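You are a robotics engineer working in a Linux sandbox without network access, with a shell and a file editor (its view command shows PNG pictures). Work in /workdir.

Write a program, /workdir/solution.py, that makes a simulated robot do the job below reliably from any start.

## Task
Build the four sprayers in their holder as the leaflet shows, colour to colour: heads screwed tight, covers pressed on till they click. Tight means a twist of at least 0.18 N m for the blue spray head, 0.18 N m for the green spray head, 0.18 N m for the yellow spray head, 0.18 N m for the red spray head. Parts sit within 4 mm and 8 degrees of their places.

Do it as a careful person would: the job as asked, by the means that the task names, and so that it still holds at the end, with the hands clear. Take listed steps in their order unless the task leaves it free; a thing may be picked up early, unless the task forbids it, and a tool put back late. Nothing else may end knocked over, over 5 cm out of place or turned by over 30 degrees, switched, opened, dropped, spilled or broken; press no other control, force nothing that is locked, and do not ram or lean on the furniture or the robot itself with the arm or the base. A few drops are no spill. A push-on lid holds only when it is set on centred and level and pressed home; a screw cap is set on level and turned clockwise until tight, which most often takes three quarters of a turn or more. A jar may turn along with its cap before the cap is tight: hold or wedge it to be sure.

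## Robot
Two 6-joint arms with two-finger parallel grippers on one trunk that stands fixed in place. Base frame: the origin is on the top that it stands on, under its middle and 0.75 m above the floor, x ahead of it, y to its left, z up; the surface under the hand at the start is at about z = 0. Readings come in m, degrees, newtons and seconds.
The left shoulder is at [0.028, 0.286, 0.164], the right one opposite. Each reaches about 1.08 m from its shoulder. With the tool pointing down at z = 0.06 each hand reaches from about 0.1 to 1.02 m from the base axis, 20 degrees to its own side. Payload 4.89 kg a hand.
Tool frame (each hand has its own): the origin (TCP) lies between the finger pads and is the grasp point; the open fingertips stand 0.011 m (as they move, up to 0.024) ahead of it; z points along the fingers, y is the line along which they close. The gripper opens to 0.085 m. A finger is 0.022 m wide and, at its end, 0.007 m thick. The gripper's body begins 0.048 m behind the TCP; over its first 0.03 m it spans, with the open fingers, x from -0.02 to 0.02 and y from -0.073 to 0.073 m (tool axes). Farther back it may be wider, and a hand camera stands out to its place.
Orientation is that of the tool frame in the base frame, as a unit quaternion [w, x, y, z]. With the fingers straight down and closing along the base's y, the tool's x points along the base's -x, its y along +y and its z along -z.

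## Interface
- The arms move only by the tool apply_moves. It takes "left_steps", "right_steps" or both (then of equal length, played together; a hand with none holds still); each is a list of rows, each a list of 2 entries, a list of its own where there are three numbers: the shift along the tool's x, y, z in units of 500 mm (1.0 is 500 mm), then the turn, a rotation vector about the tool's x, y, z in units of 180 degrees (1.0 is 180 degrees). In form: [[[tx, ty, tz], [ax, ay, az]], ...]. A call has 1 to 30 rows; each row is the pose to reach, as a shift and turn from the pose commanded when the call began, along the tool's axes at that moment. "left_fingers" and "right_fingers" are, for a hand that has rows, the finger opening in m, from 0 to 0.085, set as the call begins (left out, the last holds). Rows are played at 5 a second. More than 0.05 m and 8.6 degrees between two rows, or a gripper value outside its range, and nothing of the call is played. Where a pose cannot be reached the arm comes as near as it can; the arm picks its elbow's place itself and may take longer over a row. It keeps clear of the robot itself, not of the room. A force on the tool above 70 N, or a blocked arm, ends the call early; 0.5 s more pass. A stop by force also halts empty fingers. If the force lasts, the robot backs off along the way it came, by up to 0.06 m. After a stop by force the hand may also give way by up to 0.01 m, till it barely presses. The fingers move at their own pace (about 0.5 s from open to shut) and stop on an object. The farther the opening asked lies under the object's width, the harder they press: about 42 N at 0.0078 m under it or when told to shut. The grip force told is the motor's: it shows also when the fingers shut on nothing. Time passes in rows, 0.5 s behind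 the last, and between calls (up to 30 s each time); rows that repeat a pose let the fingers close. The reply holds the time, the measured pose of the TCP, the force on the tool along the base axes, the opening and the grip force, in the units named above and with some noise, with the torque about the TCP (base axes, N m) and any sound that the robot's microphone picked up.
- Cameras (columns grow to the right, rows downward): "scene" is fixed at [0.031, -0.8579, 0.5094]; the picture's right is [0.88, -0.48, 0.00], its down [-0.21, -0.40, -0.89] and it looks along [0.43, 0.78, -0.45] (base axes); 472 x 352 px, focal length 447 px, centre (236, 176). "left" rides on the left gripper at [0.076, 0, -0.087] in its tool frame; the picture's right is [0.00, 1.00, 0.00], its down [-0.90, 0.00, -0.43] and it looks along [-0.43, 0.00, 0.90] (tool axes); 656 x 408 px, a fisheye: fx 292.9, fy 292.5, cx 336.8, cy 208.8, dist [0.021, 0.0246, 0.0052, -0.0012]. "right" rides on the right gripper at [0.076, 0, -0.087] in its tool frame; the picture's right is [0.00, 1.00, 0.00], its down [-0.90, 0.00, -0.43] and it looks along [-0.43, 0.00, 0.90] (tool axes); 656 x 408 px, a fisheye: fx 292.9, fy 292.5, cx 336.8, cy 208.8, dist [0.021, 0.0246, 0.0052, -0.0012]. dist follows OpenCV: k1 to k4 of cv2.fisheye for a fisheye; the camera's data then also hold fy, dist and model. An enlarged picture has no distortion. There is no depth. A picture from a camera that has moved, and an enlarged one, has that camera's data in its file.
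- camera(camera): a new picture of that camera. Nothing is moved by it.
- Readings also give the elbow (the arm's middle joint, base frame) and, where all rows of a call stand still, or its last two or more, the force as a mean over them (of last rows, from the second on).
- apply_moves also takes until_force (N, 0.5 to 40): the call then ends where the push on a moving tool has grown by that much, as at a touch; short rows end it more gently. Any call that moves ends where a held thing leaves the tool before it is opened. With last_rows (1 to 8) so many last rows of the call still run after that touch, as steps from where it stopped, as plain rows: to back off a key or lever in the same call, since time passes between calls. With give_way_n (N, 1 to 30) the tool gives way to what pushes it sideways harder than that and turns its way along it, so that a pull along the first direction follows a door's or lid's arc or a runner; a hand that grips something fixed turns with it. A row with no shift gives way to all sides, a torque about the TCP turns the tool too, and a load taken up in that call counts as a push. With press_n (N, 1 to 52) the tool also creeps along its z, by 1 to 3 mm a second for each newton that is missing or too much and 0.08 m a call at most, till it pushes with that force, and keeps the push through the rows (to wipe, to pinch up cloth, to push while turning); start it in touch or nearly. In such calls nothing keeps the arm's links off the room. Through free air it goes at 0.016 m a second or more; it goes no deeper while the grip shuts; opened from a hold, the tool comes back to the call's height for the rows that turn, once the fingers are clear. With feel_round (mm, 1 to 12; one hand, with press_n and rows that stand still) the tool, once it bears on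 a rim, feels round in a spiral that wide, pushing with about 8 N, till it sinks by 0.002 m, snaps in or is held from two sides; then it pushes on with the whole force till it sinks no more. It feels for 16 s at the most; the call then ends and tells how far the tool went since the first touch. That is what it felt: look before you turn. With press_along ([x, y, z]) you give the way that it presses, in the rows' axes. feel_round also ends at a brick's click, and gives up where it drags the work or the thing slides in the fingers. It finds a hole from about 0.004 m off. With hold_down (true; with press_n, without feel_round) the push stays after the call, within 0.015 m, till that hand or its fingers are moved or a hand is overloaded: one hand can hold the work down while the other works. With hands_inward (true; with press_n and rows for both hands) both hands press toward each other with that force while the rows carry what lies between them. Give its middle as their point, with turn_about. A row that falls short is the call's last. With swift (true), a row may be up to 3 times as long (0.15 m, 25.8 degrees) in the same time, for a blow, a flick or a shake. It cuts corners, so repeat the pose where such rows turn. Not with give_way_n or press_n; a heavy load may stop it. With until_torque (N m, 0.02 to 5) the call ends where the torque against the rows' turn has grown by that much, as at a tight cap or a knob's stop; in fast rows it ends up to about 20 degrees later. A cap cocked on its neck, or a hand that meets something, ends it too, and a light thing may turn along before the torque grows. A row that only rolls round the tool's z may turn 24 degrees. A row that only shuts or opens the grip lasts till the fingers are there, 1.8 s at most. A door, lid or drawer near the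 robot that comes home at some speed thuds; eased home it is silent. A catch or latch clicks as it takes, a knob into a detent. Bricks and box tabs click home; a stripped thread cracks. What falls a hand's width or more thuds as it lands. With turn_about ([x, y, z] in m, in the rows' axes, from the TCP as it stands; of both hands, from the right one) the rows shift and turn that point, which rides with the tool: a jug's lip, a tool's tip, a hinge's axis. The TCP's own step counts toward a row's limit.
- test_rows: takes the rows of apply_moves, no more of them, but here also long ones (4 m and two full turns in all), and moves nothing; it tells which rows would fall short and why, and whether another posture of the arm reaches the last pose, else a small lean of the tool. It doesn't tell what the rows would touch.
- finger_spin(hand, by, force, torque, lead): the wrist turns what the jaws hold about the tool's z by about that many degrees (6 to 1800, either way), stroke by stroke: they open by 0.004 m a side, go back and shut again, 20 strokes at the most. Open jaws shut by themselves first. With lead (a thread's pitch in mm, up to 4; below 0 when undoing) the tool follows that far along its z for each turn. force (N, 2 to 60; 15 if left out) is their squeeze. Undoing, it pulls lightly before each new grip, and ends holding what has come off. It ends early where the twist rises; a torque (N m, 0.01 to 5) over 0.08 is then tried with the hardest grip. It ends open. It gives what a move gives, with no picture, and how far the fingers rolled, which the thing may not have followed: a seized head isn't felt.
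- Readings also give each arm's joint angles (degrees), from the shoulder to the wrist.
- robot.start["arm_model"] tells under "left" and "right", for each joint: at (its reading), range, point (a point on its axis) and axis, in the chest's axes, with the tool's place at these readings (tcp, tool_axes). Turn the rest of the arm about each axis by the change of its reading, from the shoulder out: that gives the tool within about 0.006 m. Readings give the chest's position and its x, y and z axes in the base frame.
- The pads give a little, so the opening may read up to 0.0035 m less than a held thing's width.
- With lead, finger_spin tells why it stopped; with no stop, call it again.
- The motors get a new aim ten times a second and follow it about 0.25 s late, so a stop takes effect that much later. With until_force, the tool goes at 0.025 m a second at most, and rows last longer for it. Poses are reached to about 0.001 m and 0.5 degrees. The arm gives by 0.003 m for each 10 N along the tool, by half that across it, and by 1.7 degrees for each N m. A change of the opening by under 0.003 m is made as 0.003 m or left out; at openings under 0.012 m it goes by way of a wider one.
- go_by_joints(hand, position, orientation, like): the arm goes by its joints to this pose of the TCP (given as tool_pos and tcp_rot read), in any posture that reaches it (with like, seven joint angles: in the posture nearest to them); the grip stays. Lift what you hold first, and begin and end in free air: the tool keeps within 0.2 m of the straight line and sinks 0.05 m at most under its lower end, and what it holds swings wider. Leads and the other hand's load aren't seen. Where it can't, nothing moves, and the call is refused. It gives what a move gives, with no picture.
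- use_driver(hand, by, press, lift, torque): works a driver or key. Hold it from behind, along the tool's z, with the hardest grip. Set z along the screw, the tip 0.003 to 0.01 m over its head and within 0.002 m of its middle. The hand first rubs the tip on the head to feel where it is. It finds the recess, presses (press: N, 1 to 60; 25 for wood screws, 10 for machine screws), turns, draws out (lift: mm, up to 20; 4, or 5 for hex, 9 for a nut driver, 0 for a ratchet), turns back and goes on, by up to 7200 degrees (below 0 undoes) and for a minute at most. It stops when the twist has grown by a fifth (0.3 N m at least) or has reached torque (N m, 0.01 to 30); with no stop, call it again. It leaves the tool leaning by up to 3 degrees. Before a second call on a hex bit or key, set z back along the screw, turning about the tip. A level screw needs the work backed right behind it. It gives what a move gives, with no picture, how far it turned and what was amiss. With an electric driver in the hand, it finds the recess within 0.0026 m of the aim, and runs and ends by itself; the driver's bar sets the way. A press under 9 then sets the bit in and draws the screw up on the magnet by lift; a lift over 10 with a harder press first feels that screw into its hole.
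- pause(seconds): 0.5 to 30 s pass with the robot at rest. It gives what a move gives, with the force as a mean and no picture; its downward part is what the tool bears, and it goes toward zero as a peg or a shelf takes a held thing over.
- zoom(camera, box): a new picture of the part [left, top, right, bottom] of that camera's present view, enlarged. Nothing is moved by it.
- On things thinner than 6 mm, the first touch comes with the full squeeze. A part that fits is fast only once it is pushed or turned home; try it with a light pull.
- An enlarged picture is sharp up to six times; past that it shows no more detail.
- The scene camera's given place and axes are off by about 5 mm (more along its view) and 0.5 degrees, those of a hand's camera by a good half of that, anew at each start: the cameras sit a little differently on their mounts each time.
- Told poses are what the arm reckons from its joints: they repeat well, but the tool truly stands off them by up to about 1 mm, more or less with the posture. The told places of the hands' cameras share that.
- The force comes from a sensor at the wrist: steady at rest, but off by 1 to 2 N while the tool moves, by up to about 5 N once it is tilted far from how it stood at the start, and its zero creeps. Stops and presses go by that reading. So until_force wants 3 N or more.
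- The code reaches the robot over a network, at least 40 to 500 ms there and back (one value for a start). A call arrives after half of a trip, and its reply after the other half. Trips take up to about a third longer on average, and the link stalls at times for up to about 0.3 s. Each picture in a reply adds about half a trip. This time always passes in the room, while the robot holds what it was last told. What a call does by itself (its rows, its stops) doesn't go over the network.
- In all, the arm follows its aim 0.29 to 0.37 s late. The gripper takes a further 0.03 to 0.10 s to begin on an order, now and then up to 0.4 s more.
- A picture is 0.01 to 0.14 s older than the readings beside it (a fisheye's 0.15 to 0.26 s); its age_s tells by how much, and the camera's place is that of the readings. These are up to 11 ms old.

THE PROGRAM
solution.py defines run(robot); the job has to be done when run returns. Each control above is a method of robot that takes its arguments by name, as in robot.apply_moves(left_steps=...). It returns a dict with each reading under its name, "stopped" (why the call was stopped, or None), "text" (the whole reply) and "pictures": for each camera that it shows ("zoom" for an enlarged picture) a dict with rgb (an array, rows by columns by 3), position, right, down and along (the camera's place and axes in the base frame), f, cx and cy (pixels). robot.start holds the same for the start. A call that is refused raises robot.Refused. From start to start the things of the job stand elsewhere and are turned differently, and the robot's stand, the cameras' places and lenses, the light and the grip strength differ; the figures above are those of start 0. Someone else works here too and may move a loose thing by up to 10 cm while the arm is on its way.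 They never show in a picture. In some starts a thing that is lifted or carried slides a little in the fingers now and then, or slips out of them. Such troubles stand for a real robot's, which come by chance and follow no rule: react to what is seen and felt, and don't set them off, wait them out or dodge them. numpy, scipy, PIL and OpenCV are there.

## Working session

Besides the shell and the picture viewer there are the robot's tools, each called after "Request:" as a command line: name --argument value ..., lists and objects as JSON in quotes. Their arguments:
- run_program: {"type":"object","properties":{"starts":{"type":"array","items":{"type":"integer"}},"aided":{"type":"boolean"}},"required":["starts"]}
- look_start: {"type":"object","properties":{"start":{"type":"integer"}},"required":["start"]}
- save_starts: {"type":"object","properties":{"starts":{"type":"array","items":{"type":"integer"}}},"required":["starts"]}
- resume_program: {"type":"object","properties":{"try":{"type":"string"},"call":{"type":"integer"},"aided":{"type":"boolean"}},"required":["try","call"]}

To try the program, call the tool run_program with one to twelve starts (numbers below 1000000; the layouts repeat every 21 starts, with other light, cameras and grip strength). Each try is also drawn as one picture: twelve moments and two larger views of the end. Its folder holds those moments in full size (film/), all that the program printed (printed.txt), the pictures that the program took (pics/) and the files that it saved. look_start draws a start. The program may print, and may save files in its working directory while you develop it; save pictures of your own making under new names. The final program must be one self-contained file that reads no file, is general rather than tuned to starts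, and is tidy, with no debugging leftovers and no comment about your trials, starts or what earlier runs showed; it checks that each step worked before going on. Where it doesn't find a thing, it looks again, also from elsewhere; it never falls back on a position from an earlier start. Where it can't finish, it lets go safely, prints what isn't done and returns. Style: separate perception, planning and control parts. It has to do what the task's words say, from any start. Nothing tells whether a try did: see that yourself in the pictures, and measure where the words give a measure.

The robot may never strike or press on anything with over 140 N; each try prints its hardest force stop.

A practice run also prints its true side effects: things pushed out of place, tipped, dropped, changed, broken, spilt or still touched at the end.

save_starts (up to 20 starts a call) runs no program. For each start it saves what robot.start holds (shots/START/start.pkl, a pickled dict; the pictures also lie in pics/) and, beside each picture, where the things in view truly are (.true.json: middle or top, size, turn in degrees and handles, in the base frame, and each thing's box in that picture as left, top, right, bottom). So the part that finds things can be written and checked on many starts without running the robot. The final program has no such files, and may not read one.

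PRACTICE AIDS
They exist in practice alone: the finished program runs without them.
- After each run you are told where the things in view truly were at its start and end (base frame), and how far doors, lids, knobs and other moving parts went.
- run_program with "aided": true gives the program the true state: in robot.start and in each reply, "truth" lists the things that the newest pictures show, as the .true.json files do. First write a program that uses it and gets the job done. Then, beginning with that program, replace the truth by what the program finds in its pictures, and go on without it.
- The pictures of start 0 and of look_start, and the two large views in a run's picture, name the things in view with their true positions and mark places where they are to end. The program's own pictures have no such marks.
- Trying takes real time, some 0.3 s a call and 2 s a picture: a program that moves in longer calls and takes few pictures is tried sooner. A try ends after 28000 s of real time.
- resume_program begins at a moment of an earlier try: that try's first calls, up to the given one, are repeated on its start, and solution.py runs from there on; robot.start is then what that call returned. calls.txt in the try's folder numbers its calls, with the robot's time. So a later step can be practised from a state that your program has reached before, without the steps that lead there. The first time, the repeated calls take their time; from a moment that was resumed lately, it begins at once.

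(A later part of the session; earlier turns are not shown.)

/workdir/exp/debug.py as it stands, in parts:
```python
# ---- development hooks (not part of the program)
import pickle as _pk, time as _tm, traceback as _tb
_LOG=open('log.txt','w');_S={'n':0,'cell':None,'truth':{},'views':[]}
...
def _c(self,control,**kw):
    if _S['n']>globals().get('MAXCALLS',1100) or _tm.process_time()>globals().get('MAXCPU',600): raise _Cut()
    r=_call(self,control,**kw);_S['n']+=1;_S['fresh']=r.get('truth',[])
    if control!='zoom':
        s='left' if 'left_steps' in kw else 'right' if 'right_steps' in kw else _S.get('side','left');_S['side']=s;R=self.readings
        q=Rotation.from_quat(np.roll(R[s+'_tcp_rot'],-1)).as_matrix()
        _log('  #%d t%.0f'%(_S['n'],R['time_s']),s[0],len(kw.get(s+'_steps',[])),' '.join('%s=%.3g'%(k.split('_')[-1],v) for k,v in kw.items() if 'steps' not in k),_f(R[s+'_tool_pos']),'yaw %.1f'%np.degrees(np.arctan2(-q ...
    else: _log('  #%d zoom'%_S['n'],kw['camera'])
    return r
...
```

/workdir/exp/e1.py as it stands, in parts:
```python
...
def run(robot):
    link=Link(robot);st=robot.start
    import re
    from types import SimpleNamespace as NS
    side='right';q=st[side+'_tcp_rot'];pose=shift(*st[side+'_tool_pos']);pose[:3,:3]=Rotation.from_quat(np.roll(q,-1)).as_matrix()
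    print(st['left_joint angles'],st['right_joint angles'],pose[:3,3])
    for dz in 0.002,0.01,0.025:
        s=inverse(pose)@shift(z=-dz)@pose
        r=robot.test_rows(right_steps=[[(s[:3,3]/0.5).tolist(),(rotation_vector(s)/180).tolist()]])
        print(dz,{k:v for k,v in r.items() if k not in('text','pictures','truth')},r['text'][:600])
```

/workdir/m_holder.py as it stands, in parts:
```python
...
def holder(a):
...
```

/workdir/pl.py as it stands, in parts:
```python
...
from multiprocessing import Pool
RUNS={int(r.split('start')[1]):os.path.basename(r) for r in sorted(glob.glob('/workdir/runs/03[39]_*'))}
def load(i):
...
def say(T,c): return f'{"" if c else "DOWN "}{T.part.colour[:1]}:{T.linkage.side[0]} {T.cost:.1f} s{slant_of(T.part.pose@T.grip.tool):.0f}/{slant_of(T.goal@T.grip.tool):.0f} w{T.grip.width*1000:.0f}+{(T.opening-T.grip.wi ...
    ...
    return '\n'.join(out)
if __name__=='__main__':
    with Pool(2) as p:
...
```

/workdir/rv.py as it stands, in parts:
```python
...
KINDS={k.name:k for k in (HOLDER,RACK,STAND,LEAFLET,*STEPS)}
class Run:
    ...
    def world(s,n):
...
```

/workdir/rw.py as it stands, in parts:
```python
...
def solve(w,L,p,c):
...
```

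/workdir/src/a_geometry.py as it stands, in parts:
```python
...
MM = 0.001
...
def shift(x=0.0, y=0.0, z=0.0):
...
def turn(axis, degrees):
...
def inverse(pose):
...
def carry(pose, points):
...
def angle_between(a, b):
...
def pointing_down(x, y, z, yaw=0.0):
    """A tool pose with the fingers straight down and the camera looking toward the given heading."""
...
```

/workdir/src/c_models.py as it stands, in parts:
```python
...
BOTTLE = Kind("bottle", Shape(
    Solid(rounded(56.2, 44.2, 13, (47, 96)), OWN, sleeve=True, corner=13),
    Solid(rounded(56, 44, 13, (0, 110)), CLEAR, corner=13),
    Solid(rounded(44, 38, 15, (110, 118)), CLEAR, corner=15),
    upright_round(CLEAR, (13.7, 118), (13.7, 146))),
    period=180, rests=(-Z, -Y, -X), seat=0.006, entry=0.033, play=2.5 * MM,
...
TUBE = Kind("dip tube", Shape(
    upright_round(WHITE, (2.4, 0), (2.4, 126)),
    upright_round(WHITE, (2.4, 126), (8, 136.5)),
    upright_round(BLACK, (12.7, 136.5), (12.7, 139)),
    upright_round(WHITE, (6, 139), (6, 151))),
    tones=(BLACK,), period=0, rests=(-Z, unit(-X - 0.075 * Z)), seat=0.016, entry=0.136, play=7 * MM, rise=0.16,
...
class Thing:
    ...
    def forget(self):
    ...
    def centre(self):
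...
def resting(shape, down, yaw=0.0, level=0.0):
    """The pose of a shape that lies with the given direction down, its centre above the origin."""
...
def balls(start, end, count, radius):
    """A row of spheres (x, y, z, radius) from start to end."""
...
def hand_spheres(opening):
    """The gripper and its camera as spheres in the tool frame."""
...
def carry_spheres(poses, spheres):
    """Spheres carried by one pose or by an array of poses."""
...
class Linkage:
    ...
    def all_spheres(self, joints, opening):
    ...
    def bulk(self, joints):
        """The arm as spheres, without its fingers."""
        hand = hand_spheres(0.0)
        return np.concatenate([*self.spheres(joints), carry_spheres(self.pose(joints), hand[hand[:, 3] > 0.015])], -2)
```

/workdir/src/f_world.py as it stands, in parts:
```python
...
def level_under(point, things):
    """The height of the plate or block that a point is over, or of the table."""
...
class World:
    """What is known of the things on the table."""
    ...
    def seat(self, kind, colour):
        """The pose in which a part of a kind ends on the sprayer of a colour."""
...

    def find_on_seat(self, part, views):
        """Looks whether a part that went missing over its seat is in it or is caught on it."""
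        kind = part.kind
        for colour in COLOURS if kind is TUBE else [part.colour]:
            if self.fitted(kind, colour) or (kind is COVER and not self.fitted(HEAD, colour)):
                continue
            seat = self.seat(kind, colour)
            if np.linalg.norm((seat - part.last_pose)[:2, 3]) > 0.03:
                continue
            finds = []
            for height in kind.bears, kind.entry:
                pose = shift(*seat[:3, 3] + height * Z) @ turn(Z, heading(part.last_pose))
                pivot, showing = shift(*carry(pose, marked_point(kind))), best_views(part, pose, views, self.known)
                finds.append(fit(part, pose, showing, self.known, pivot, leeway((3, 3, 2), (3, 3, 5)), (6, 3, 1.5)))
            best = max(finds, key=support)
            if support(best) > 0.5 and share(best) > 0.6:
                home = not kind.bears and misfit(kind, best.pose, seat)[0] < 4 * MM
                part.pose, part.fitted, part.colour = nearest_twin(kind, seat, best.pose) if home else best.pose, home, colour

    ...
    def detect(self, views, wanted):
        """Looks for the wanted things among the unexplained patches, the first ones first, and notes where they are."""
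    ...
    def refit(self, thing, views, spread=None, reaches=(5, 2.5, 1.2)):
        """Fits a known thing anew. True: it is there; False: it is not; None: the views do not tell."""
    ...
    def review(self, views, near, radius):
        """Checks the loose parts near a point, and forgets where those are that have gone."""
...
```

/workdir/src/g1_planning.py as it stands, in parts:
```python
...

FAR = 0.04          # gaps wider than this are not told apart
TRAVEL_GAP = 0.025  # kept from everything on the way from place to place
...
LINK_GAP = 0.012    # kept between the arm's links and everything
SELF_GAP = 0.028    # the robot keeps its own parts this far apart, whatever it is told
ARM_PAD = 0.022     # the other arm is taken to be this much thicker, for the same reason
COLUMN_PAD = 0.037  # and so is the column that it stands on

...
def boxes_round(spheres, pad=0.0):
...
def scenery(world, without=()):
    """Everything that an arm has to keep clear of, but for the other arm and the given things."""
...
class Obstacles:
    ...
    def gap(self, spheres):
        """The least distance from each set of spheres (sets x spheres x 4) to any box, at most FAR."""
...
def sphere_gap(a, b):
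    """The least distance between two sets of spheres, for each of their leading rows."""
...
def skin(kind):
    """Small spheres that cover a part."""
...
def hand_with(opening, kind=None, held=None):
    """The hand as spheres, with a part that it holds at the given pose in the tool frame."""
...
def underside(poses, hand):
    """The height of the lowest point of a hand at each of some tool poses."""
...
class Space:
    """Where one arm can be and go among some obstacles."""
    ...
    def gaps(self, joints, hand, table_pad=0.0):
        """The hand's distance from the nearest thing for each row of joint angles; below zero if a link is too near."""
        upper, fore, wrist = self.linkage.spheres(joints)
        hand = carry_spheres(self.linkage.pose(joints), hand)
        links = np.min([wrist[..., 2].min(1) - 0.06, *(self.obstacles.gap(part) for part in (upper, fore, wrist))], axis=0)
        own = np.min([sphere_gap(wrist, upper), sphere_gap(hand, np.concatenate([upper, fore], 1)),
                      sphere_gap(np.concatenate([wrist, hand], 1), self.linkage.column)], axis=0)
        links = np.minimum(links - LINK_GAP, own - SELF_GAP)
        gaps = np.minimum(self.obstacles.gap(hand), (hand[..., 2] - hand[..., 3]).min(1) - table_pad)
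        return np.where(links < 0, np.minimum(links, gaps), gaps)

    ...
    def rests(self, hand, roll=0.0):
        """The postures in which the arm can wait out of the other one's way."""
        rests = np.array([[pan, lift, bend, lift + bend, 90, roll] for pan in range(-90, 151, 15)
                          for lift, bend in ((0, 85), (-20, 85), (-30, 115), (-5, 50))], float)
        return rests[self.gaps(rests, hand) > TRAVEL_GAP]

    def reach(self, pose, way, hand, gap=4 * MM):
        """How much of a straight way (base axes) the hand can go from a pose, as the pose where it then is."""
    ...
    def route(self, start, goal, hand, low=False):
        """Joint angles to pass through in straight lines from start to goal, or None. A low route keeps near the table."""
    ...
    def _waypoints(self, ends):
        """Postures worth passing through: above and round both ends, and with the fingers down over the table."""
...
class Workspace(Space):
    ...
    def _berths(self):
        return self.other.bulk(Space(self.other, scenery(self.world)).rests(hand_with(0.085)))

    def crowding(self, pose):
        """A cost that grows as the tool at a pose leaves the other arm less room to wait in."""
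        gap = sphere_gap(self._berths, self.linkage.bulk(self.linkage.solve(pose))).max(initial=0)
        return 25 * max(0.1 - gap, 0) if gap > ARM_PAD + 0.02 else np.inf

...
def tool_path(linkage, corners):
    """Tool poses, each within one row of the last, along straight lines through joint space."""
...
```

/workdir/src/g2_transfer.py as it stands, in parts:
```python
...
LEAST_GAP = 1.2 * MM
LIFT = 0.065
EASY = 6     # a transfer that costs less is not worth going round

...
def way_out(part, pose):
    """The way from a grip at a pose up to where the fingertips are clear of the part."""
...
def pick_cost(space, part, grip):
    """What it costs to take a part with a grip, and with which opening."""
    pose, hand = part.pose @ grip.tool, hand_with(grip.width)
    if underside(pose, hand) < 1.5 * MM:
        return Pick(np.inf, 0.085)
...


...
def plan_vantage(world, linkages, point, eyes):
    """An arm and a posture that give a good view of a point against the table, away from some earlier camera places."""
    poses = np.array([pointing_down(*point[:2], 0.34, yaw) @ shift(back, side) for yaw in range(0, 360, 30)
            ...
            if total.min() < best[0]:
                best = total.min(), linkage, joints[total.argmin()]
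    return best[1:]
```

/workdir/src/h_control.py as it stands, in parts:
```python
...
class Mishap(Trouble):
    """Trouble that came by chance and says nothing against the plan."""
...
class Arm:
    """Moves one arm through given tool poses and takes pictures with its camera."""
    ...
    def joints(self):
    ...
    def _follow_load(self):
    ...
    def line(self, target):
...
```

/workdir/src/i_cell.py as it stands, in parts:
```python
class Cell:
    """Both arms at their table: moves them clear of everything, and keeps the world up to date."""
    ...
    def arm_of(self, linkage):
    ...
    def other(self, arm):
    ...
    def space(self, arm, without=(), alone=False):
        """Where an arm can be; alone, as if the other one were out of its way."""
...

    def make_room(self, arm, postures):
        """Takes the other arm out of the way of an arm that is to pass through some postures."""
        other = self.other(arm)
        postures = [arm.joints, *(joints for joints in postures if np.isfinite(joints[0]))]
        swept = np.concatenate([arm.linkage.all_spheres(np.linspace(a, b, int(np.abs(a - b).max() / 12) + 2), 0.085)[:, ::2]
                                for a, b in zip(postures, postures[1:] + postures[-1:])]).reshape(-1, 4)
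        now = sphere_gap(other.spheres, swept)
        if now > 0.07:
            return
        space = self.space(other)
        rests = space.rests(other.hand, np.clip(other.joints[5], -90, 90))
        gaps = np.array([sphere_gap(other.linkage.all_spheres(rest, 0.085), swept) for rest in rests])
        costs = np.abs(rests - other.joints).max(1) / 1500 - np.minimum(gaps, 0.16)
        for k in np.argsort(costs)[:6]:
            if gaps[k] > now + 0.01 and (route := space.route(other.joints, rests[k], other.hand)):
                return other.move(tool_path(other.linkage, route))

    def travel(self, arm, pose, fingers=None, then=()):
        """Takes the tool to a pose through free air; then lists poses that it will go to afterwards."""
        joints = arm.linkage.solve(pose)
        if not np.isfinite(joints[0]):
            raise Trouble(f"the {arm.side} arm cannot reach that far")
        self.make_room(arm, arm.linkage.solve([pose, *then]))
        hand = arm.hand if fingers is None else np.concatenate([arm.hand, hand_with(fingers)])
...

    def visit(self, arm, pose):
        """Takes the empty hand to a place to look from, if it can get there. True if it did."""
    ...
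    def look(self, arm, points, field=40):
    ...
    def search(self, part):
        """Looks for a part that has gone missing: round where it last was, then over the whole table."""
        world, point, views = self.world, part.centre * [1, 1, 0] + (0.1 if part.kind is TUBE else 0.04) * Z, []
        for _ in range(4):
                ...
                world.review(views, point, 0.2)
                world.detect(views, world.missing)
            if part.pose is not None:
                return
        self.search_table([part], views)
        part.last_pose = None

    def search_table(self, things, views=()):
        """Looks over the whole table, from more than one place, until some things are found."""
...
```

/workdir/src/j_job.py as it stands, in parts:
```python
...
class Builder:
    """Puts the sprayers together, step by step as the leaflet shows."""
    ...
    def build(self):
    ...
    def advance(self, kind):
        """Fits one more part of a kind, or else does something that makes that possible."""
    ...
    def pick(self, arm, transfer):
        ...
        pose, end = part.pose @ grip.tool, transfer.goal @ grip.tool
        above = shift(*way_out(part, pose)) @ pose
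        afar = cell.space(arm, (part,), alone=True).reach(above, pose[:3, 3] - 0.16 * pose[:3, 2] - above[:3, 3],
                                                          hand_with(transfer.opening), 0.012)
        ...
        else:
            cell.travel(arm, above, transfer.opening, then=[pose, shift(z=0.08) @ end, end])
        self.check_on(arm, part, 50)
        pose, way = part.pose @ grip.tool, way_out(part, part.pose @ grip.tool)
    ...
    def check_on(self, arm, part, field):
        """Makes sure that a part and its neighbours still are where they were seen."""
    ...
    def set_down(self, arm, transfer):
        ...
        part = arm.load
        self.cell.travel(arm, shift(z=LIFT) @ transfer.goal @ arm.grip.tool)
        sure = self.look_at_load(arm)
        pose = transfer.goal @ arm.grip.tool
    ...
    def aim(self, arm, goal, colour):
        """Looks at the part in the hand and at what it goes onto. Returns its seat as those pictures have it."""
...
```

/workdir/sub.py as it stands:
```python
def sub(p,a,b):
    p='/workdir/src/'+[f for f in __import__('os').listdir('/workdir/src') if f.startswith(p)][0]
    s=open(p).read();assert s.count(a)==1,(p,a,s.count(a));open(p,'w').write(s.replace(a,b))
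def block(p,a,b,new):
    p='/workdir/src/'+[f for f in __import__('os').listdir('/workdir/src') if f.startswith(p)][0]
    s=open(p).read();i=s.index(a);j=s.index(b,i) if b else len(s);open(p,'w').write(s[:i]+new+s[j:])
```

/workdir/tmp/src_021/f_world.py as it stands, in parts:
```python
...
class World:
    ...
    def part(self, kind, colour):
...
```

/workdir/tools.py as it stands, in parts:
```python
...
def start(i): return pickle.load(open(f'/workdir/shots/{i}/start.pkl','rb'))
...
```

```bash
cd /workdir && cat > t.py <<'EOF'
from sub import *
sub('g1','''SELF_GAP = 0.028    # the robot keeps its own parts this far apart, whatever it is told
''','''SELF_GAP = 0.028    # the robot keeps its own parts this far apart, whatever it is told
COLUMN_GAP = 0.043  # and a hand this far from the column of its own arm
''')
sub('g1','''        own = np.min([sphere_gap(wrist, upper), sphere_gap(hand, np.concatenate([upper, fore], 1)),
                      sphere_gap(np.concatenate([wrist, hand], 1), self.linkage.column)], axis=0)
        links = np.minimum(links - LINK_GAP, own - SELF_GAP)
''','''        own = np.minimum(sphere_gap(wrist, upper), sphere_gap(hand, np.concatenate([upper, fore], 1)))
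        column = sphere_gap(np.concatenate([wrist, hand], 1), self.linkage.column)
        links = np.min([links - LINK_GAP, own - SELF_GAP, column - COLUMN_GAP], axis=0)
''')
s=open('src/g2_transfer.py').read().replace('underside(pose, hand) < 1.5 * MM','underside(pose, hand) < LEAST_GAP');open('src/g2_transfer.py','w').write(s)
sub('f_','''    def find_on_seat(self, part, views):''','''    def find_on_post(self, part, views):
        """Looks whether a missing tube stands in the rack where it is expected. One view is enough for that."""
        if part.kind is TUBE and part.pose is None and part.last_pose[2, 2] > 0.999 and part.last_pose[2, 3] < 0.012:
            part.pose = part.last_pose
            if not any(self.refit(part, [view]) for view in views):
                part.forget()

    def find_on_seat(self, part, views):''')
block('i_','        world, point, views = self.world, part.centre','        self.search_table([part], views)','''        world, point, views, eyes = self.world, part.centre * [1, 1, 0] + (0.1 if part.kind is TUBE else 0.04) * Z, [], []
        for _ in range(7):
            linkage, pose = plan_vantage(world, self.linkages, point, eyes)
            if linkage is None or len(views) == 4:
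                break
            eyes.append((pose @ Arm.CAMERA)[:3, 3])
            if self.visit(self.arm_of(linkage), pose):
                views.append(self.look(self.arm_of(linkage), point, 62))
            if len(views) > 1:
                world.find_on_seat(part, views)
                world.review(views, point, 0.2)
                world.detect(views, [part, *world.missing])
                world.find_on_post(part, views)
            if part.pose is not None:
                return
''')
sub('g2','''"""An arm and a posture that give''','''"""An arm and a tool pose that give''')
sub('g2','''best = total.min(), linkage, joints[total.argmin()]''','''best = total.min(), linkage, poses[valid][total.argmin()]''')
sub('i_','''                world.detect(views, world.missing)


''','''                world.detect(views, [*things, *world.missing])


''') if False else None
EOF
python t.py; sed -i 's/^                world.detect(views, world.missing)$/                world.detect(views, [*things, *world.missing])/' src/i_cell.py; grep -n "world.detect" src/i_cell.py; grep -B4 "no free way" runs/042_start38/log.txt runs/042_start28/log.txt | cut -d- -f2- | cut -c1-150 | head -50
```

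```text
115:        world.detect(seen, world.missing)
133:                world.detect(views, [part, *world.missing])
147:                world.detect(views, [*things, *world.missing])
-- searched red spray head calls 4 at [260 315 27] tilt 123  | true None
== advance spray head ['red', 'yellow', 'green'] after call 316 cpu 66
-- pick green spray head [149 249 29] right cost 1.3 slant 0 w 24 open 44 release 44 to [343.8 -15.2 134.2]
  #317 t714 l 6  [499.0 162.1 381.0] yaw -15.1 F [-0.6 0.2 0.9] Tz -0.01 w 0.0 26 q 0   
runs/042_start38/log.txt:!! TROUBLE the right arm finds no free way
-
-- searched red spray head calls 5 at [-12 86 17] tilt 96  | true None
== advance spray head ['red', 'yellow', 'green'] after call 354 cpu 80
-- pick red spray head [-12 86 17] right cost 7.4 slant 36 w 78 open 85 release 85 to [229.9 -74.3 0.0]
  #355 t806 l 8  [418.1 58.4 379.9] yaw -25.9 F [-0.5 0.3 1.3] Tz 0.02 w 0.0 27 q 4   
runs/042_start38/log.txt:!! TROUBLE the right arm finds no free way
== advance spray head ['red', 'yellow', 'green'] after call 355 cpu 80
-- pick red spray head [-12 86 17] right cost 7.7 slant 36 w 78 open 85 release 85 to [211.4 -180.0 0.0]
runs/042_start38/log.txt:!! TROUBLE the right arm finds no free way
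== advance spray head ['red', 'yellow', 'green'] after call 355 cpu 80
-- pick yellow spray head [307 176 16] right cost 9.2 slant 39 w 78 open 85 release 85 to [150.1 125.7 0.0]
  #356 t810 l 5  [499.5 163.8 380.2] yaw -10.8 F [-0.2 -0.1 0.7] Tz -0.01 w 0.0 26 q 4   
runs/042_start38/log.txt:!! TROUBLE the right arm finds no free way
-
   detect 12 views: blue bottle MISSING, dip tube [76 -254 9] t85
-- searched dip tube calls 21 at [76 -254 9] tilt 85  | true [76 -254 8] tilt 86
== advance dip tube ['red', 'yellow', 'green'] after call 370 cpu 122
-- pick dip tube [76 -254 9] right cost 6.8 slant 60 w 12 open 32 release 32 to [296.3 -184.1 16.1]
runs/042_start28/log.txt:!! TROUBLE the right arm finds no free way
```

```bash
cd /workdir && cat > sim.py <<'EOF'
"""offline kinematic run of the Builder (no physics, no pictures)"""
from rw import *
import copy,io,contextlib,collections
S0=start(0)
class FR:
    class Refused(Exception): pass
    def __init__(s): s.start={k:v for k,v in S0.items()}
LOG=[];ST={}
def put(arm,pose):
    q=arm.linkage.solve(pose)
    if not np.isfinite(q[0]): LOG.append(f'UNREACHABLE {arm.side} {pose[:3,3]}');return False
    R=arm.link.readings;s=arm.side
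    R[s+'_tool_pos']=pose[:3,3].copy();R[s+'_tcp_rot']=np.roll(Rotation.from_matrix(pose[:3,:3]).as_quat(),1);R[s+'_joint angles']=np.insert(q,2,0);return True
def play(self,poses,fingers=None,**o):
    poses=list(poses);R=self.link.readings;s=self.side;stopped=None;ST['rows']+=len(poses);ST['calls']+=1
    if o and self.load is not None:
        for k,p in enumerate(poses):
            if carry(p@inverse(self.grip.tool),self.load.kind.shape.corners)[:,2].min()<0.0005: poses=poses[:k+1];stopped='touch';break
    put(self,poses[-1]);self.aim=self.pose
    if fingers is not None: R[s+'_gripper_width']=fingers or ST['w'];R[s+'_grasp_force']=0 if fingers else 40
    self._follow_load();return stopped
Arm.play=play
Cell.look=lambda s,*a,**k:None
Cell.survey=lambda s:None
Builder.check_on=lambda s,*a:None
Builder.look_at_load=lambda s,a:True
World.refit=lambda s,*a,**k:True
def lower(s,arm,seat,rings): arm.play([shift(z=arm.grip.short)@seat@arm.grip.tool]);return True
Builder.lower=lower
def screw(s,arm,start,opening):
    p=arm.aim@turn(Z,89)
    if not np.isfinite(arm.linkage.solve(p)[0]): p=arm.aim@turn(Z,89-180)
    l=arm.load;arm.load=None;arm.play([p]);arm.load=l;return start@turn(Z,-809)
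Builder.screw=screw
def scatter(w,p,rng):
    kind=p.kind;a=p.centre[:2];ob=Obstacles(scenery(w,(p,)));rests=list(kind.rests[kind is TUBE:])
    for _ in range(400):
        s=a+rng.normal(0,0.055,2);k=rng.integers(len(rests))
        lv=level_under(np.r_[s,0],w.known);pose=shift(*s)@resting(kind.shape,rests[k],rng.uniform(0,360),lv)
        S=carry_spheres(shift(z=0.001)@pose,skin(kind))*[1,1,1,0]
        if ob.gap(S[None])[0]>0.0003 and not (lv>0.03 and rng.random()<0.8): break
    return pose
_pick=Builder.pick
def pick(s,arm,T):
    ST['w']=T.grip.width;LOG.append(f'pick {T.part} {(T.part.centre*1000).round()} {say(T,1)} to {(T.goal[:3,3]*1000).round()}');_pick(s,arm,T)
    rng=ST['rng']
    if id(T.part) not in ST['done'] and rng.random()<ST['p']*(0.3 if T.part.kind is BOTTLE else 1): ST['drop']=rng.random()
    ST['done'].add(id(T.part))
Builder.pick=pick
_mv=Arm.move
def move(s,poses,fingers=None):
    if s.load is None or ST['drop'] is None: return _mv(s,poses,fingers)
    k=max(1,int(ST['drop']*len(poses)));ST['drop']=None;p=s.load;_mv(s,poses[:k]);s.load=None;s.link.readings[s.side+'_gripper_width']=0.0
    ST['true'][id(p)]=scatter(ST['world'],p,ST['rng']);p.forget();ST['drops']+=1;raise Mishap('dropped')
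Arm.move=move
def search(s,p):
    pt=p.centre*[1,1,0]+0.04*Z;eyes=[];n=0
    for _ in range(7):
        l,pose=plan_vantage(s.world,s.linkages,pt,eyes)
        if l is None or n==2: break
        eyes.append((pose@Arm.CAMERA)[:3,3])
        if s.visit(s.arm_of(l),pose): n+=1
        else: LOG.append('VISIT failed')
    p.pose=ST['true'].pop(id(p),p.last_pose);LOG.append(f'found {p} {(p.centre*1000).round()} tilt {angle_between(p.pose[:3,2],Z):.0f}')
Cell.search=search
_adv=Builder.advance
def adv(s,kind):
    snap=pickle.dumps(([(t.pose,t.colour,t.fitted,t.last_pose) for t in (s.world.holder,s.world.rack,s.world.stand,s.world.leaflet,*s.world.parts)],s.world.wall,{k:v for k,v in s.cell.link.readings.items() if k.startswith(('left','right'))},kind.name))
    try: return _adv(s,kind)
    except Mishap: raise
    except Trouble as t:
        f=f'tmp/snap_{ST["name"]}_{len(LOG)}.pkl';open(f,'wb').write(snap);LOG.append(f'TROUBLE {t} {f}');raise
Builder.advance=adv
def gu(s,colours,reason):
    p=[p for p in s.world.loose if reason.endswith(p.kind.name) and p.colour in(*colours,'')]
    LOG.append(f'GIVE UP {reason} '+' '.join(f'{(x.centre*1000).round()} rel {(carry(inverse(s.world.holder.pose),x.centre)*1000).round()} tilt {angle_between(x.pose[:3,2],Z):.0f}' for x in p))
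    open(f'tmp/snap_{ST["name"]}_{len(LOG)}.pkl','wb').write(pickle.dumps(([(t.pose,t.colour,t.fitted,t.last_pose) for t in (s.world.holder,s.world.rack,s.world.stand,s.world.leaflet,*s.world.parts)],s.world.wall,{k:v for k,v in s.cell.link.readings.items() if k.startswith(('left','right'))},p[0].kind.name)))
    LOG[-1]+=f' tmp/snap_{ST["name"]}_{len(LOG)}.pkl'
    for x,c in zip(p,colours): c=x.colour or c;x.pose,x.fitted,x.colour=s.world.seat(x.kind,c),True,c
Builder.give_up=gu
def make(i,seed=0,p=0):
    w,_=load(i);cell=Cell(FR());w.fixtures=cell.world.fixtures;cell.world=w;cell.unseen=[]
    ST.update(rows=0,calls=0,w=0,rng=np.random.default_rng(seed),done=set(),drop=None,true={},p=p,world=w,drops=0,name=f'{i}_{seed}');LOG.clear()
    for a in cell.arms: put(a,pointing_down(0.4,-0.25*a.linkage.mirror[1],0.42));a.aim=a.pose
    return Builder(cell)
def restore(f):
    things,wall,R,kind=pickle.load(open(f,'rb'));b=make(0);w=b.world;w.wall=wall;b.cell.link.readings.update(R)
    for t,x in zip((w.holder,w.rack,w.stand,w.leaflet,*w.parts),things): t.pose,t.colour,t.fitted,t.last_pose=x
    for a in b.cell.arms: a.aim=a.pose
    return b,KINDS[kind]
def trial(a):
    b=make(*a);t=time.process_time()
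    with contextlib.redirect_stdout(io.StringIO()):
        try: b.build()
        except Exception as e: LOG.append('STOPPED '+(str(e) if isinstance(e,Trouble) else __import__('traceback').format_exc()[-600:]))
    left=sum(not p.fitted for p in b.world.parts)
    out=[f'== {a} drops {ST["drops"]} picks {sum(l.startswith("pick") for l in LOG)} rows {ST["rows"]} left {left} cpu {time.process_time()-t:.0f}']
    for k,l in enumerate(LOG):
        if l.startswith(('TROUBLE','GIVE','STOPPED','UNREACH')): out.append('   '+(LOG[k-1]+' -> ' if l[0] in'TU' else '')+l)
    return '\n'.join(out)
if __name__=='__main__':
    p,s0,n=float(sys.argv[1]),int(sys.argv[2]),int(sys.argv[3]);LAY=sorted({*SETS,*RUNS})
    with Pool(2) as pool:
        for r in pool.imap(trial,[(LAY[s%len(LAY)],s,p) for s in range(s0,s0+n)]): print(r,flush=True)
EOF
sed -i "s#glob.glob('/workdir/runs/03\[39\]_\*')#glob.glob('/workdir/runs/03[39]_*')+glob.glob('/workdir/runs/042_start3[789]')#; s#{int(r.split('start')\[1\]):#{int(r.split('start')[1])%21:#" pl.py; head -4 pl.py; export OMP_NUM_THREADS=1; time python sim.py 0.4 0 4 | cut -c1-220
```

```text
from rv import *
from tools import start
from multiprocessing import Pool
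RUNS={int(r.split('start')[1])%21:os.path.basename(r) for r in sorted(glob.glob('/workdir/runs/03[39]_*')+glob.glob('/workdir/runs/042_start3[789]'))}
== (0, 0, 0.4) drops 6 picks 31 rows 2482 left 0 cpu 59
== (1, 1, 0.4) drops 5 picks 28 rows 2100 left 0 cpu 59
   GIVE UP no hand can get at its pump cover [80. 32. 30.] rel [-102. -264.   30.] tilt 90 tmp/snap_1_1_34.pkl
== (2, 2, 0.4) drops 3 picks 27 rows 1921 left 0 cpu 39
== (3, 3, 0.4) drops 10 picks 33 rows 2548 left 0 cpu 56
   GIVE UP no hand can get at its spray head [86. 75. 16.] rel [ -94. -209.   16.] tilt 100 tmp/snap_3_3_30.pkl
real	1m56.989s
user	3m31.995s
sys	0m1.243s
```

```bash
cd /workdir && export OMP_NUM_THREADS=1; time python sim.py 0 0 20 | cut -c1-220
```

```text
== (0, 0, 0.0) drops 0 picks 22 rows 1575 left 0 cpu 29
== (1, 1, 0.0) drops 0 picks 21 rows 1433 left 0 cpu 20
== (2, 2, 0.0) drops 0 picks 22 rows 1535 left 0 cpu 23
== (3, 3, 0.0) drops 0 picks 24 rows 1613 left 0 cpu 30
== (4, 4, 0.0) drops 0 picks 24 rows 1619 left 0 cpu 27
   pick green spray head [180. 140.  16.] g:r 8.3 s40/60 w78+7 to [146. 230.   0.] -> TROUBLE the right arm finds no free way tmp/snap_4_4_17.pkl
== (5, 5, 0.0) drops 0 picks 25 rows 1560 left 0 cpu 30
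   pick green pump cover [ 39. 107.   8.] g:r 4.1 s30/30 w26+20 to [200.   0.  -0.] -> TROUBLE the right arm finds no free way tmp/snap_5_5_22.pkl
   pick green pump cover [ 39. 107.   8.] g:r 4.1 s30/30 w26+20 to [200.   0.  -0.] -> TROUBLE the right arm finds no free way tmp/snap_5_5_24.pkl
== (6, 6, 0.0) drops 0 picks 23 rows 1766 left 0 cpu 45
== (7, 7, 0.0) drops 0 picks 23 rows 1587 left 0 cpu 27
== (8, 8, 0.0) drops 0 picks 22 rows 1577 left 0 cpu 28
== (9, 9, 0.0) drops 0 picks 22 rows 1422 left 0 cpu 20
   pick green pump cover [379. 335.   8.] g:r 0.4 s0/0 w26+20 to [345. -21. 181.] -> TROUBLE the right arm finds no free way tmp/snap_9_9_18.pkl
== (10, 10, 0.0) drops 0 picks 21 rows 1509 left 0 cpu 26
== (11, 11, 0.0) drops 0 picks 22 rows 1579 left 0 cpu 24
   pick yellow pump cover [ 230. -324.    8.] y:l 6.6 s10/10 w61+20 to [540. 200.  -0.] -> TROUBLE the left arm finds no free way tmp/snap_11_11_21.pkl
== (12, 12, 0.0) drops 0 picks 23 rows 1508 left 0 cpu 27
== (13, 13, 0.0) drops 0 picks 21 rows 1626 left 0 cpu 26
== (14, 14, 0.0) drops 0 picks 21 rows 1437 left 0 cpu 52
== (15, 15, 0.0) drops 0 picks 22 rows 1672 left 0 cpu 34
== (16, 16, 0.0) drops 0 picks 27 rows 1995 left 0 cpu 61
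== (17, 17, 0.0) drops 0 picks 22 rows 1644 left 0 cpu 25
== (18, 18, 0.0) drops 0 picks 19 rows 1280 left 0 cpu 31
   GIVE UP no hand can get at its neck ring [313. -75.  30.] rel [ 55. -32.  30.] tilt 83 tmp/snap_18_18_8.pkl
== (19, 19, 0.0) drops 0 picks 21 rows 1465 left 0 cpu 22
real	5m13.942s
user	10m5.521s
sys	0m2.538s
```

```bash
cd /workdir && cat > t.py <<'EOF'
from sim import *
_mr=Cell.make_room
def mr(s,arm,postures):
    o=s.other(arm);q0=o.joints;_mr(s,arm,postures)
    P=[q for q in postures if np.isfinite(q[0])]
    print('  room',arm.side,arm.joints.round(),'->',P[0].round(),'| other',q0.round(),'->',o.joints.round(),'gap to goal %.0f'%(1000*sphere_gap(o.spheres,arm.linkage.all_spheres(P[0],0.06))),'gap now %.0f'%(1000*sphere_gap(o.spheres,arm.spheres)))
    ST['goal']=arm,P[0]
Cell.make_room=mr
for f in ('4_4_17','5_5_22','9_9_18','11_11_21'):
    b,kind=restore(f'tmp/snap_{f}.pkl');print(f)
    try: b.advance(kind)
    except Trouble as t:
        arm,q=ST['goal'];c=b.cell;print(t,'goal gap',c.space(arm).gaps(q[None],arm.hand),'alone',c.space(arm,alone=True).gaps(q[None],arm.hand),'start gap',c.space(arm).gaps(arm.joints[None],arm.hand),'route alone',bool(c.space(arm,alone=True).route(arm.joints,q,arm.hand)))
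        o=c.other(arm);R=c.space(o,alone=True).rests(o.hand);g=sphere_gap(o.linkage.all_spheres(R,0.085),arm.linkage.all_spheres(q,0.06));k=np.argsort(-g)[:3];print('  best rests',R[k,:3].tolist(),g[k],'reachable',[bool(c.space(o).route(o.joints,R[j],o.hand)) for j in k])
EOF
OMP_NUM_THREADS=1 python t.py; grep -m3 "detect" runs/042_start39/log.txt | tr ',' '\n' | grep ring; grep -m1 "ring \[313" -A6 runs/042_start39/log.txt | cut -c1-150
```

```text
4_4_17
  room right [ 66.  14.  99. 112.  90. -84.] -> [ 89.  35.  78.  90. 124. 126.] | other [ 75.  -5.  50.  45.  90. -66.] -> [ 75.  -5.  50.  45.  90. -66.] gap to goal 11 gap now 140
the right arm finds no free way goal gap [-0.0226] alone [0.0305] start gap [0.04] route alone True
  best rests [[75.0, -5.0, 50.0], [60.0, -5.0, 50.0], [-30.0, -20.0, 85.0]] [ 0.0114 -0.0232 -0.0264] reachable [True, True, True]
5_5_22
  room right [75. -5. 50. 45. 90. 90.] -> [ 87.  35.  68.  75. 102. 158.] | other [ 31.  -9. 112. 103.  90. -59.] -> [  0.   0.  85.  85.  90. -59.] gap to goal -30 gap now 212
the right arm finds no free way goal gap [-0.0639] alone [0.0345] start gap [0.0338] route alone True
  best rests [[75.0, -5.0, 50.0], [0.0, -5.0, 50.0], [0.0, 0.0, 85.0]] [-0.0057 -0.0297 -0.0299] reachable [True, True, True]
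9_9_18
  room right [105. -20.  85.  65.  90. -42.] -> [ 58.  48.  45.  93.  90. -52.] | other [ 58.  37.  52.  81.  95. 148.] -> [  0. -20.  85.  65.  90.  90.] gap to goal -10 gap now 301
the right arm finds no free way goal gap [-0.0436] alone [0.04] start gap [0.04] route alone True
  best rests [[45.0, -5.0, 50.0], [75.0, -5.0, 50.0], [30.0, -5.0, 50.0]] [0.1493 0.1481 0.1427] reachable [True, True, True]
11_11_21
  room left [ 75.  -5.  50.  45.  90. -31.] -> [66. 51. 38. 79. 88. 11.] | other [ 51.   8.  95. 103.  90. 141.] -> [105. -30. 115.  85.  90.  90.] gap to goal 130 gap now 216
  room left [66. 49. 58. 98. 88. 11.] -> [  9.  18. 106. 115.  88.   9.] | other [105. -30. 115.  85.  90.  90.] -> [105. -30. 115.  85.  90.  90.] gap to goal 403 gap now 114
the left arm finds no free way goal gap [0.0219] alone [0.0219] start gap [0.0126] route alone False
  best rests [[-90.0, -5.0, 50.0], [-75.0, -5.0, 50.0], [120.0, -20.0, 85.0]] [0.5022 0.4653 0.4351] reachable [False, False, True]
 blue neck ring [268 40 6] t0
 green neck ring [165 -339 6] t0
 yellow neck ring [313 -75 30] t83
 red neck ring [152 -167 6] t0
 yellow neck ring MISSING
   detect 2 views: yellow neck ring [198 -272 5] t0
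   detect 20 views: head stand [370 304 12] t0, tube rack [370 -331 29] t0, blue bottle [418 -45 73] t0, green bottle [457 110 73] t0, yellow bottle [
== advance bottle ['red', 'yellow', 'green', 'blue'] after call 37 cpu 20
-- pick red bottle [245 -150 73] left cost 0.0 slant 0 w 44 open 64 release 64 to [345.5 -184.0 6.1]
  #38 t80 r 13  [19.1 -57.3 622.7] yaw 118.9 F [0.2 -0.1 -0.2] Tz 0.00 w 85.1 0 q -44   
  #39 t82 l 6 fingers=0.064 [244.6 -150.3 182.8] yaw -98.2 F [0.4 1.5 -0.6] Tz -0.01 w 64.4 0 q -39   
  #40 zoom left
     fit red bottle 49/59 moved [-1.0 0.1 0.0] [-0.0 -0.0 0.1] ERR [-1.1 1.1 0.0] yaw 0.7 tilt 0.0/0
```

```bash
cd /workdir && cat > t.py <<'EOF'
from sub import *
block('i_','    def make_room(self','    def travel(self','''    def make_room(self, arm, postures):
        """Takes the other arm clear of an arm's next two postures and, as far as it can be, of its whole way."""
        other = self.other(arm)
        postures = [arm.joints, *(joints for joints in postures if np.isfinite(joints[0]))]
        way = np.concatenate([np.linspace(a, b, int(np.abs(a - b).max() / 12) + 2) for a, b in zip(postures, postures[1:])])
        swept = arm.linkage.all_spheres(way, 0.085)[:, ::2].reshape(-1, 4)
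        needed = arm.linkage.all_spheres(np.array(postures[1:3]), 0.085).reshape(-1, 4)

        def freedom(joints):
            spheres = other.linkage.all_spheres(joints, round(other.opening, 3))
            return min(sphere_gap(spheres, swept), 0.16) + 10 * min(sphere_gap(spheres, needed) - 0.06, 0)

        now = freedom(other.joints)
        if now > 0.07:
            return
        space = self.space(other)
        rests = np.concatenate([space.rests(other.hand, roll) for roll in {0, np.clip(other.joints[5], -90, 90)}])
        gains = np.array([freedom(rest) for rest in rests]) - now
        for k in np.argsort(np.abs(rests - other.joints).max(1) / 1500 - gains)[:10]:
            if gains[k] > 0.01 and (route := space.route(other.joints, rests[k], other.hand)):
                return other.move(tool_path(other.linkage, route))

''')
sub('g1','''        return self.other.bulk(Space(self.other, scenery(self.world)).rests(hand_with(0.085)))''','''        return self.other.all_spheres(Space(self.other, scenery(self.world)).rests(hand_with(0.085)), 0.085)[:, ::2]''')
sub('g1','''for lift, bend in ((0, 85), (-20, 85), (-30, 115), (-5, 50))], float)''','''for lift, bend in ((0, 85), (-20, 85), (-30, 115), (-5, 50), (-25, 55), (10, 25))], float)''')
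sub('j_','''        self.cell.travel(arm, shift(z=LIFT) @ transfer.goal @ arm.grip.tool)
''','''        self.cell.travel(arm, shift(z=LIFT) @ transfer.goal @ arm.grip.tool, then=[transfer.goal @ arm.grip.tool])
''')
EOF
python t.py; cat > t.py <<'EOF'
from sim import *
_mr=Cell.make_room
def mr(s,arm,postures):
    o=s.other(arm);q0=o.joints;t=time.process_time();_mr(s,arm,postures)
    P=[q for q in postures if np.isfinite(q[0])]
    print('  room',arm.side,arm.joints.round(),'->',P[0].round(),'| other',q0.round(),'->',o.joints.round(),'gap to goal %.0f'%(1000*sphere_gap(o.spheres,arm.linkage.all_spheres(P[0],0.06))),'gap now %.0f'%(1000*sphere_gap(o.spheres,arm.spheres)),'%.1fs'%(time.process_time()-t))
    ST['goal']=arm,P[0]
Cell.make_room=mr
for f in sys.argv[1:]:
    b,kind=restore(f'tmp/snap_{f}.pkl');print(f)
    try: b.advance(kind);print('ok',LOG)
    except Trouble as t:
        arm,q=ST['goal'];c=b.cell;print(t,'goal gap',c.space(arm).gaps(q[None],arm.hand),'alone',c.space(arm,alone=True).gaps(q[None],arm.hand),'start gap',c.space(arm).gaps(arm.joints[None],arm.hand),'route alone',bool(c.space(arm,alone=True).route(arm.joints,q,arm.hand)))
        o=c.other(arm);R=c.space(o,alone=True).rests(o.hand);g=sphere_gap(o.linkage.all_spheres(R,0.085),arm.linkage.all_spheres(q,0.06));k=np.argsort(-g)[:3];print('  best rests',R[k,:3].tolist(),g[k],'reachable',[bool(c.space(o).route(o.joints,R[j],o.hand)) for j in k])
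        sp=c.space(arm,alone=True);E=np.array([arm.joints,q]);N=sp._waypoints(E);print(arm.pose[:3,3],(sp.gaps(N[:7],arm.hand)*1000).round(),(sp.gaps(N[14:18],arm.hand)*1000).round())
        for x in scenery(b.world,(arm.load,))+boxes_round(o.linkage.column,COLUMN_PAD):
            g=[Obstacles([x]).gap(y)[0] for y in (carry_spheres(arm.pose,arm.hand)[None],*arm.linkage.spheres(E[:1]))]
            if min(g)<0.03: print('   near',x.pose[:3,3],x.half,x.pad,np.round(g,3))
EOF
cp t.py nw.py; OMP_NUM_THREADS=1 python nw.py 4_4_17 5_5_22 9_9_18 11_11_21
```

```text
4_4_17
  room right [ 66.  14.  99. 112.  90. -84.] -> [ 89.  35.  78.  90. 124. 126.] | other [ 75.  -5.  50.  45.  90. -66.] -> [ 75.  -5.  50.  45.  90. -66.] gap to goal 11 gap now 140 0.3s
the right arm finds no free way goal gap [-0.0226] alone [0.0305] start gap [0.04] route alone True
  best rests [[-75.0, -25.0, 55.0], [75.0, -5.0, 50.0], [-60.0, -25.0, 55.0]] [ 0.025   0.0114 -0.0116] reachable [True, True, True]
[0.1669 0.1476 0.1862] [40. 40. 40. 40. 40. 40. 40.] [40. 40. 40. 40.]
5_5_22
  room right [75. -5. 50. 45. 90. 90.] -> [ 86.  28.  77.  87.  99. -25.] | other [ 31.  -9. 112. 103.  90. -59.] -> [ 60.   0.  85.  85.  90. -59.] gap to goal -10 gap now 50 0.1s
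the right arm finds no free way goal gap [-0.0437] alone [0.04] start gap [0.0277] route alone True
  best rests [[75.0, -5.0, 50.0], [60.0, -5.0, 50.0], [60.0, 0.0, 85.0]] [ 0.0465  0.0111 -0.0097] reachable [True, True, True]
[ 0.0185 -0.0567  0.6225] [-2. nan nan 40. nan nan 19.] [21. 40. 40. 40.]
   near [-0.175  0.     0.9  ] [0.125 0.08  0.1  ] 0.0 [0.034 0.04  0.04  0.012]
9_9_18
  room right [105. -20.  85.  65.  90. -42.] -> [ 58.  48.  45.  93.  90. -52.] | other [ 58.  37.  52.  81.  95. 148.] -> [15. -5. 50. 45. 90. 90.] gap to goal 125 gap now 329 0.1s
  room right [ 58.  52.  55. 107.  90. -52.] -> [ 45.   6.  94. 100.  90. -45.] | other [15. -5. 50. 45. 90. 90.] -> [15. -5. 50. 45. 90. 90.] gap to goal 107 gap now 202 0.0s
ok ['pick green pump cover [379. 335.   8.] g:r 0.4 s0/0 w26+20 to [345. -21. 181.]']
11_11_21
the right arm fell short goal gap [-0.1601] alone [-0.131] start gap [-0.1549] route alone False
  best rests [[-90.0, 10.0, 25.0], [-75.0, 10.0, 25.0], [150.0, -25.0, 55.0]] [-0.0397 -0.0456 -0.0525] reachable [True, True, True]
[ 0.3447 -0.0205  0.2535] [-131. -131. -131. -131. -131. -131. -131.] [-131. -131. -131. -131.]
   near [ 0.0599 -0.4199  0.0639] [0. 0. 0.] 0.10300000000000001 [ 0.04  -0.057  0.04   0.04 ]
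   near [ 0.0599 -0.4199  0.0889] [0. 0. 0.] 0.10300000000000001 [ 0.04  -0.079  0.04   0.04 ]
   near [ 0.0599 -0.4199  0.1139] [0. 0. 0.] 0.10300000000000001 [ 0.04  -0.098  0.04   0.04 ]
   near [ 0.0599 -0.4199  0.1389] [0. 0. 0.] 0.10300000000000001 [ 0.04  -0.113  0.04   0.04 ]
   near [ 0.0599 -0.4199  0.1639] [0. 0. 0.] 0.10300000000000001 [ 0.04  -0.119  0.04   0.04 ]
```

```bash
cd /workdir && cat > t.py <<'EOF'
from sub import *
sub('g1','(-25, 55), (10, 25))','(-25, 70), (10, 25))')
sub('g1','''self.other.all_spheres(Space(self.other, scenery(self.world)).rests(hand_with(0.085)), 0.085)[:, ::2]''','''self.other.bulk(Space(self.other, scenery(self.world)).rests(hand_with(0.085)))''')
sub('g1','''        """A cost that grows as the tool at a pose leaves the other arm less room to wait in."""
        gap = sphere_gap(self._berths, self.linkage.bulk(self.linkage.solve(pose))).max(initial=0)
        return 25 * max(0.1 - gap, 0) if gap > ARM_PAD + 0.02 else np.inf''','''        """A cost that grows as the tool at a pose and just above it leaves the other arm less room to wait in."""
        working = self.linkage.bulk(self.linkage.solve([pose, shift(z=LIFT) @ pose])).reshape(-1, 4)
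        gap = sphere_gap(self._berths, working).max(initial=0)
        return 25 * max(0.1 - gap, 0) if gap > ARM_PAD + LINK_GAP + 3 * MM else np.inf''')
sub('g2','LIFT = 0.065\n','')
sub('g1','''FAR = 0.04 ''','''LIFT = 0.065        # how far a part is lifted from where it lies
FAR = 0.04 ''')
sub('c_','''        """The arm as spheres, without its fingers."""
        hand = hand_spheres(0.0)
        return np.concatenate([*self.spheres(joints), carry_spheres(self.pose(joints), hand[hand[:, 3] > 0.015])], -2)''','''        """The arm as spheres, with a few large ones for its fingers."""
        hand = hand_spheres(0.0)
        hand = np.concatenate([hand[hand[:, 3] > 0.015], balls((0, -0.035, -0.02), (0, 0.035, -0.02), 2, 0.035)])
        return np.concatenate([*self.spheres(joints), carry_spheres(self.pose(joints), hand)], -2)''')
sub('i_','''    def make_room(self, arm, postures):
        """Takes the other arm clear of an arm's next two postures and, as far as it can be, of its whole way."""
        other = self.other(arm)
        postures = [arm.joints, *(joints for joints in postures if np.isfinite(joints[0]))]''','''    def make_room(self, arm, poses):
        """Takes the other arm clear of an arm at the first two of some poses and, if it can be, on its whole way."""
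        other = self.other(arm)
        postures = [arm.joints, *(joints for joints in arm.linkage.solve(poses) if np.isfinite(joints[0]))]''')
sub('i_','''        needed = arm.linkage.all_spheres(np.array(postures[1:3]), 0.085).reshape(-1, 4)''','''        needed = arm.linkage.all_spheres(np.array(postures[1:3]), 0.085).reshape(-1, 4)''')
sub('i_','self.make_room(arm, arm.linkage.solve([pose, *then]))','self.make_room(arm, [pose, *then])')
block('j_','        above = shift(*way_out(part, pose)) @ pose\n','        self.check_on(arm, part, 50)','''        above, then = shift(*way_out(part, pose)) @ pose, [pose, shift(z=0.08) @ end, end]
        cell.make_room(arm, [above, *then])
        afar = cell.space(arm, (part,)).reach(above, pose[:3, 3] - 0.16 * pose[:3, 2] - above[:3, 3], hand_with(transfer.opening), 0.012)
        if afar[2, 3] > above[2, 3] + 0.04 and above[2, 3] < self.CLEAR_HEIGHT:
            cell.travel(arm, afar, transfer.opening, then)
            self.check_on(arm, part, 58)
            pose = part.pose @ grip.tool
            arm.line(shift(*way_out(part, pose)) @ pose)
        else:
            cell.travel(arm, above, transfer.opening, then)
''')
EOF
python t.py; sed -i 's/P=\[q for q in postures if/P=[q for q in arm.linkage.solve(postures) if/' nw.py; OMP_NUM_THREADS=1 python nw.py 4_4_17 5_5_22 9_9_18 11_11_21
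```

```text
4_4_17
  room right [ 66.  14.  99. 112.  90. -84.] -> [ 81.  32.  95. 110. 127. 117.] | other [ 75.  -5.  50.  45.  90. -66.] -> [ 75.  -5.  50.  45.  90. -66.] gap to goal 80 gap now 140 0.2s
  room right [ 66.  14.  99. 112.  90. -84.] -> [ 81.  32.  95. 110. 127. 117.] | other [ 75.  -5.  50.  45.  90. -66.] -> [ 75.  -5.  50.  45.  90. -66.] gap to goal 80 gap now 140 0.2s
  room right [ 81.  33.  96. 112. 127. 117.] -> [63. 53. 52. 45. 87.  2.] | other [ 75.  -5.  50.  45.  90. -66.] -> [ 75.  -5.  50.  45.  90. -66.] gap to goal 138 gap now 79 0.0s
ok ['pick green spray head [180. 140.  16.] g:r 8.3 s40/60 w78+7 to [190. 134.   0.]']
5_5_22
  room right [75. -5. 50. 45. 90. 90.] -> [ 84.  32.  92.  97. 104. 155.] | other [ 31.  -9. 112. 103.  90. -59.] -> [ 60.   0.  85.  85.  90. -59.] gap to goal -4 gap now 50 0.1s
  room right [75. -5. 50. 45. 90. 90.] -> [ 84.  32.  92.  97. 104. 155.] | other [ 60.   0.  85.  85.  90. -59.] -> [ 60.   0.  85.  85.  90. -59.] gap to goal -4 gap now 50 0.1s
the right arm finds no free way goal gap [-0.038] alone [0.0187] start gap [0.0277] route alone True
  best rests [[75.0, -5.0, 50.0], [75.0, 10.0, 25.0], [60.0, -5.0, 50.0]] [0.0631 0.0313 0.0275] reachable [True, True, True]
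[ 0.0185 -0.0567  0.6225] [-2. nan nan 40. nan nan 19.] [21. 40. 40. 40.]
   near [-0.175  0.     0.9  ] [0.125 0.08  0.1  ] 0.0 [0.034 0.04  0.04  0.012]
9_9_18
  room right [105. -20.  85.  65.  90. -42.] -> [ 58.  53.  56. 109.  90. -52.] | other [ 58.  37.  52.  81.  95. 148.] -> [ 15. -20.  85.  65.  90.  90.] gap to goal 122 gap now 343 0.1s
  room right [105. -20.  85.  65.  90. -42.] -> [ 58.  49.  51. 100.  90. -52.] | other [ 15. -20.  85.  65.  90.  90.] -> [  0. -25.  70.  45.  90.  90.] gap to goal 146 gap now 300 0.1s
  room right [ 58.  52.  55. 107.  90. -52.] -> [ 45.   6.  94. 100.  90. -45.] | other [  0. -25.  70.  45.  90.  90.] -> [  0. -25.  70.  45.  90.  90.] gap to goal 160 gap now 183 0.0s
ok ['pick green pump cover [379. 335.   8.] g:r 0.4 s0/0 w26+20 to [345. -21. 181.]']
11_11_21
  room left [ 75.  -5.  50.  45.  90. -31.] -> [66. 50. 59. 99. 88. 11.] | other [ 51.   8.  95. 103.  90. 141.] -> [105. -25.  70.  45.  90.  90.] gap to goal 116 gap now 235 0.4s
  room left [ 75.  -5.  50.  45.  90. -31.] -> [66. 51. 38. 79. 88. 11.] | other [105. -25.  70.  45.  90.  90.] -> [105. -25.  70.  45.  90.  90.] gap to goal 130 gap now 235 0.0s
  room left [66. 49. 58. 98. 88. 11.] -> [  9.  18. 106. 115.  88.   9.] | other [105. -25.  70.  45.  90.  90.] -> [105. -25.  70.  45.  90.  90.] gap to goal 479 gap now 114 0.0s
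the left arm finds no free way goal gap [0.0219] alone [0.0219] start gap [0.0126] route alone False
  best rests [[150.0, -25.0, 70.0], [-90.0, 10.0, 25.0], [135.0, -25.0, 70.0]] [0.5773 0.5638 0.5561] reachable [True, False, True]
[ 0.232  -0.3262  0.0677] [  4.  22.  40.  30. -43. -10.  nan] [14.  2. 40. 40.]
   near [ 0.2945 -0.0715  0.0195] [0.213  0.039  0.0194] 0.0 [0.013 0.04  0.04  0.04 ]
   near [ 0.2174 -0.3809  0.033 ] [0.0085 0.0085 0.025 ] 0.0 [0.019 0.04  0.04  0.04 ]
   near [ 0.2944 -0.2359  0.0776] [0.0281 0.0221 0.0245] 0.0 [0.022 0.04  0.04  0.04 ]
   near [ 0.2944 -0.2359  0.0611] [0.028 0.022 0.055] 0.0 [0.022 0.04  0.04  0.04 ]
   near [ 0.2944 -0.2401  0.1742] [0.0318 0.012  0.0064] 0.0 [0.027 0.04  0.04  0.04 ]
   near [ 0.2944 -0.2663  0.1609] [0.004  0.006  0.0068] 0.0 [0.023 0.04  0.04  0.04 ]
   near [ 0.2944 -0.2706  0.1462] [0.0083 0.0067 0.0081] 0.0 [0.014 0.04  0.04  0.04 ]
   near [ 0.2944 -0.2791  0.1767] [0.0072 0.0078 0.0076] 0.0 [0.016 0.04  0.04  0.039]
   near [ 0.0599 -0.4199  0.0889] [0. 0. 0.] 0.10300000000000001 [0.029 0.04  0.04  0.04 ]
   near [ 0.0599 -0.4199  0.1139] [0. 0. 0.] 0.10300000000000001 [0.028 0.04  0.04  0.04 ]
   near [ 0.0599 -0.4199  0.1389] [0. 0. 0.] 0.10300000000000001 [0.027 0.04  0.04  0.04 ]
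   near [ 0.0599 -0.4199  0.1639] [0. 0. 0.] 0.10300000000000001 [0.027 0.04  0.04  0.04 ]
```

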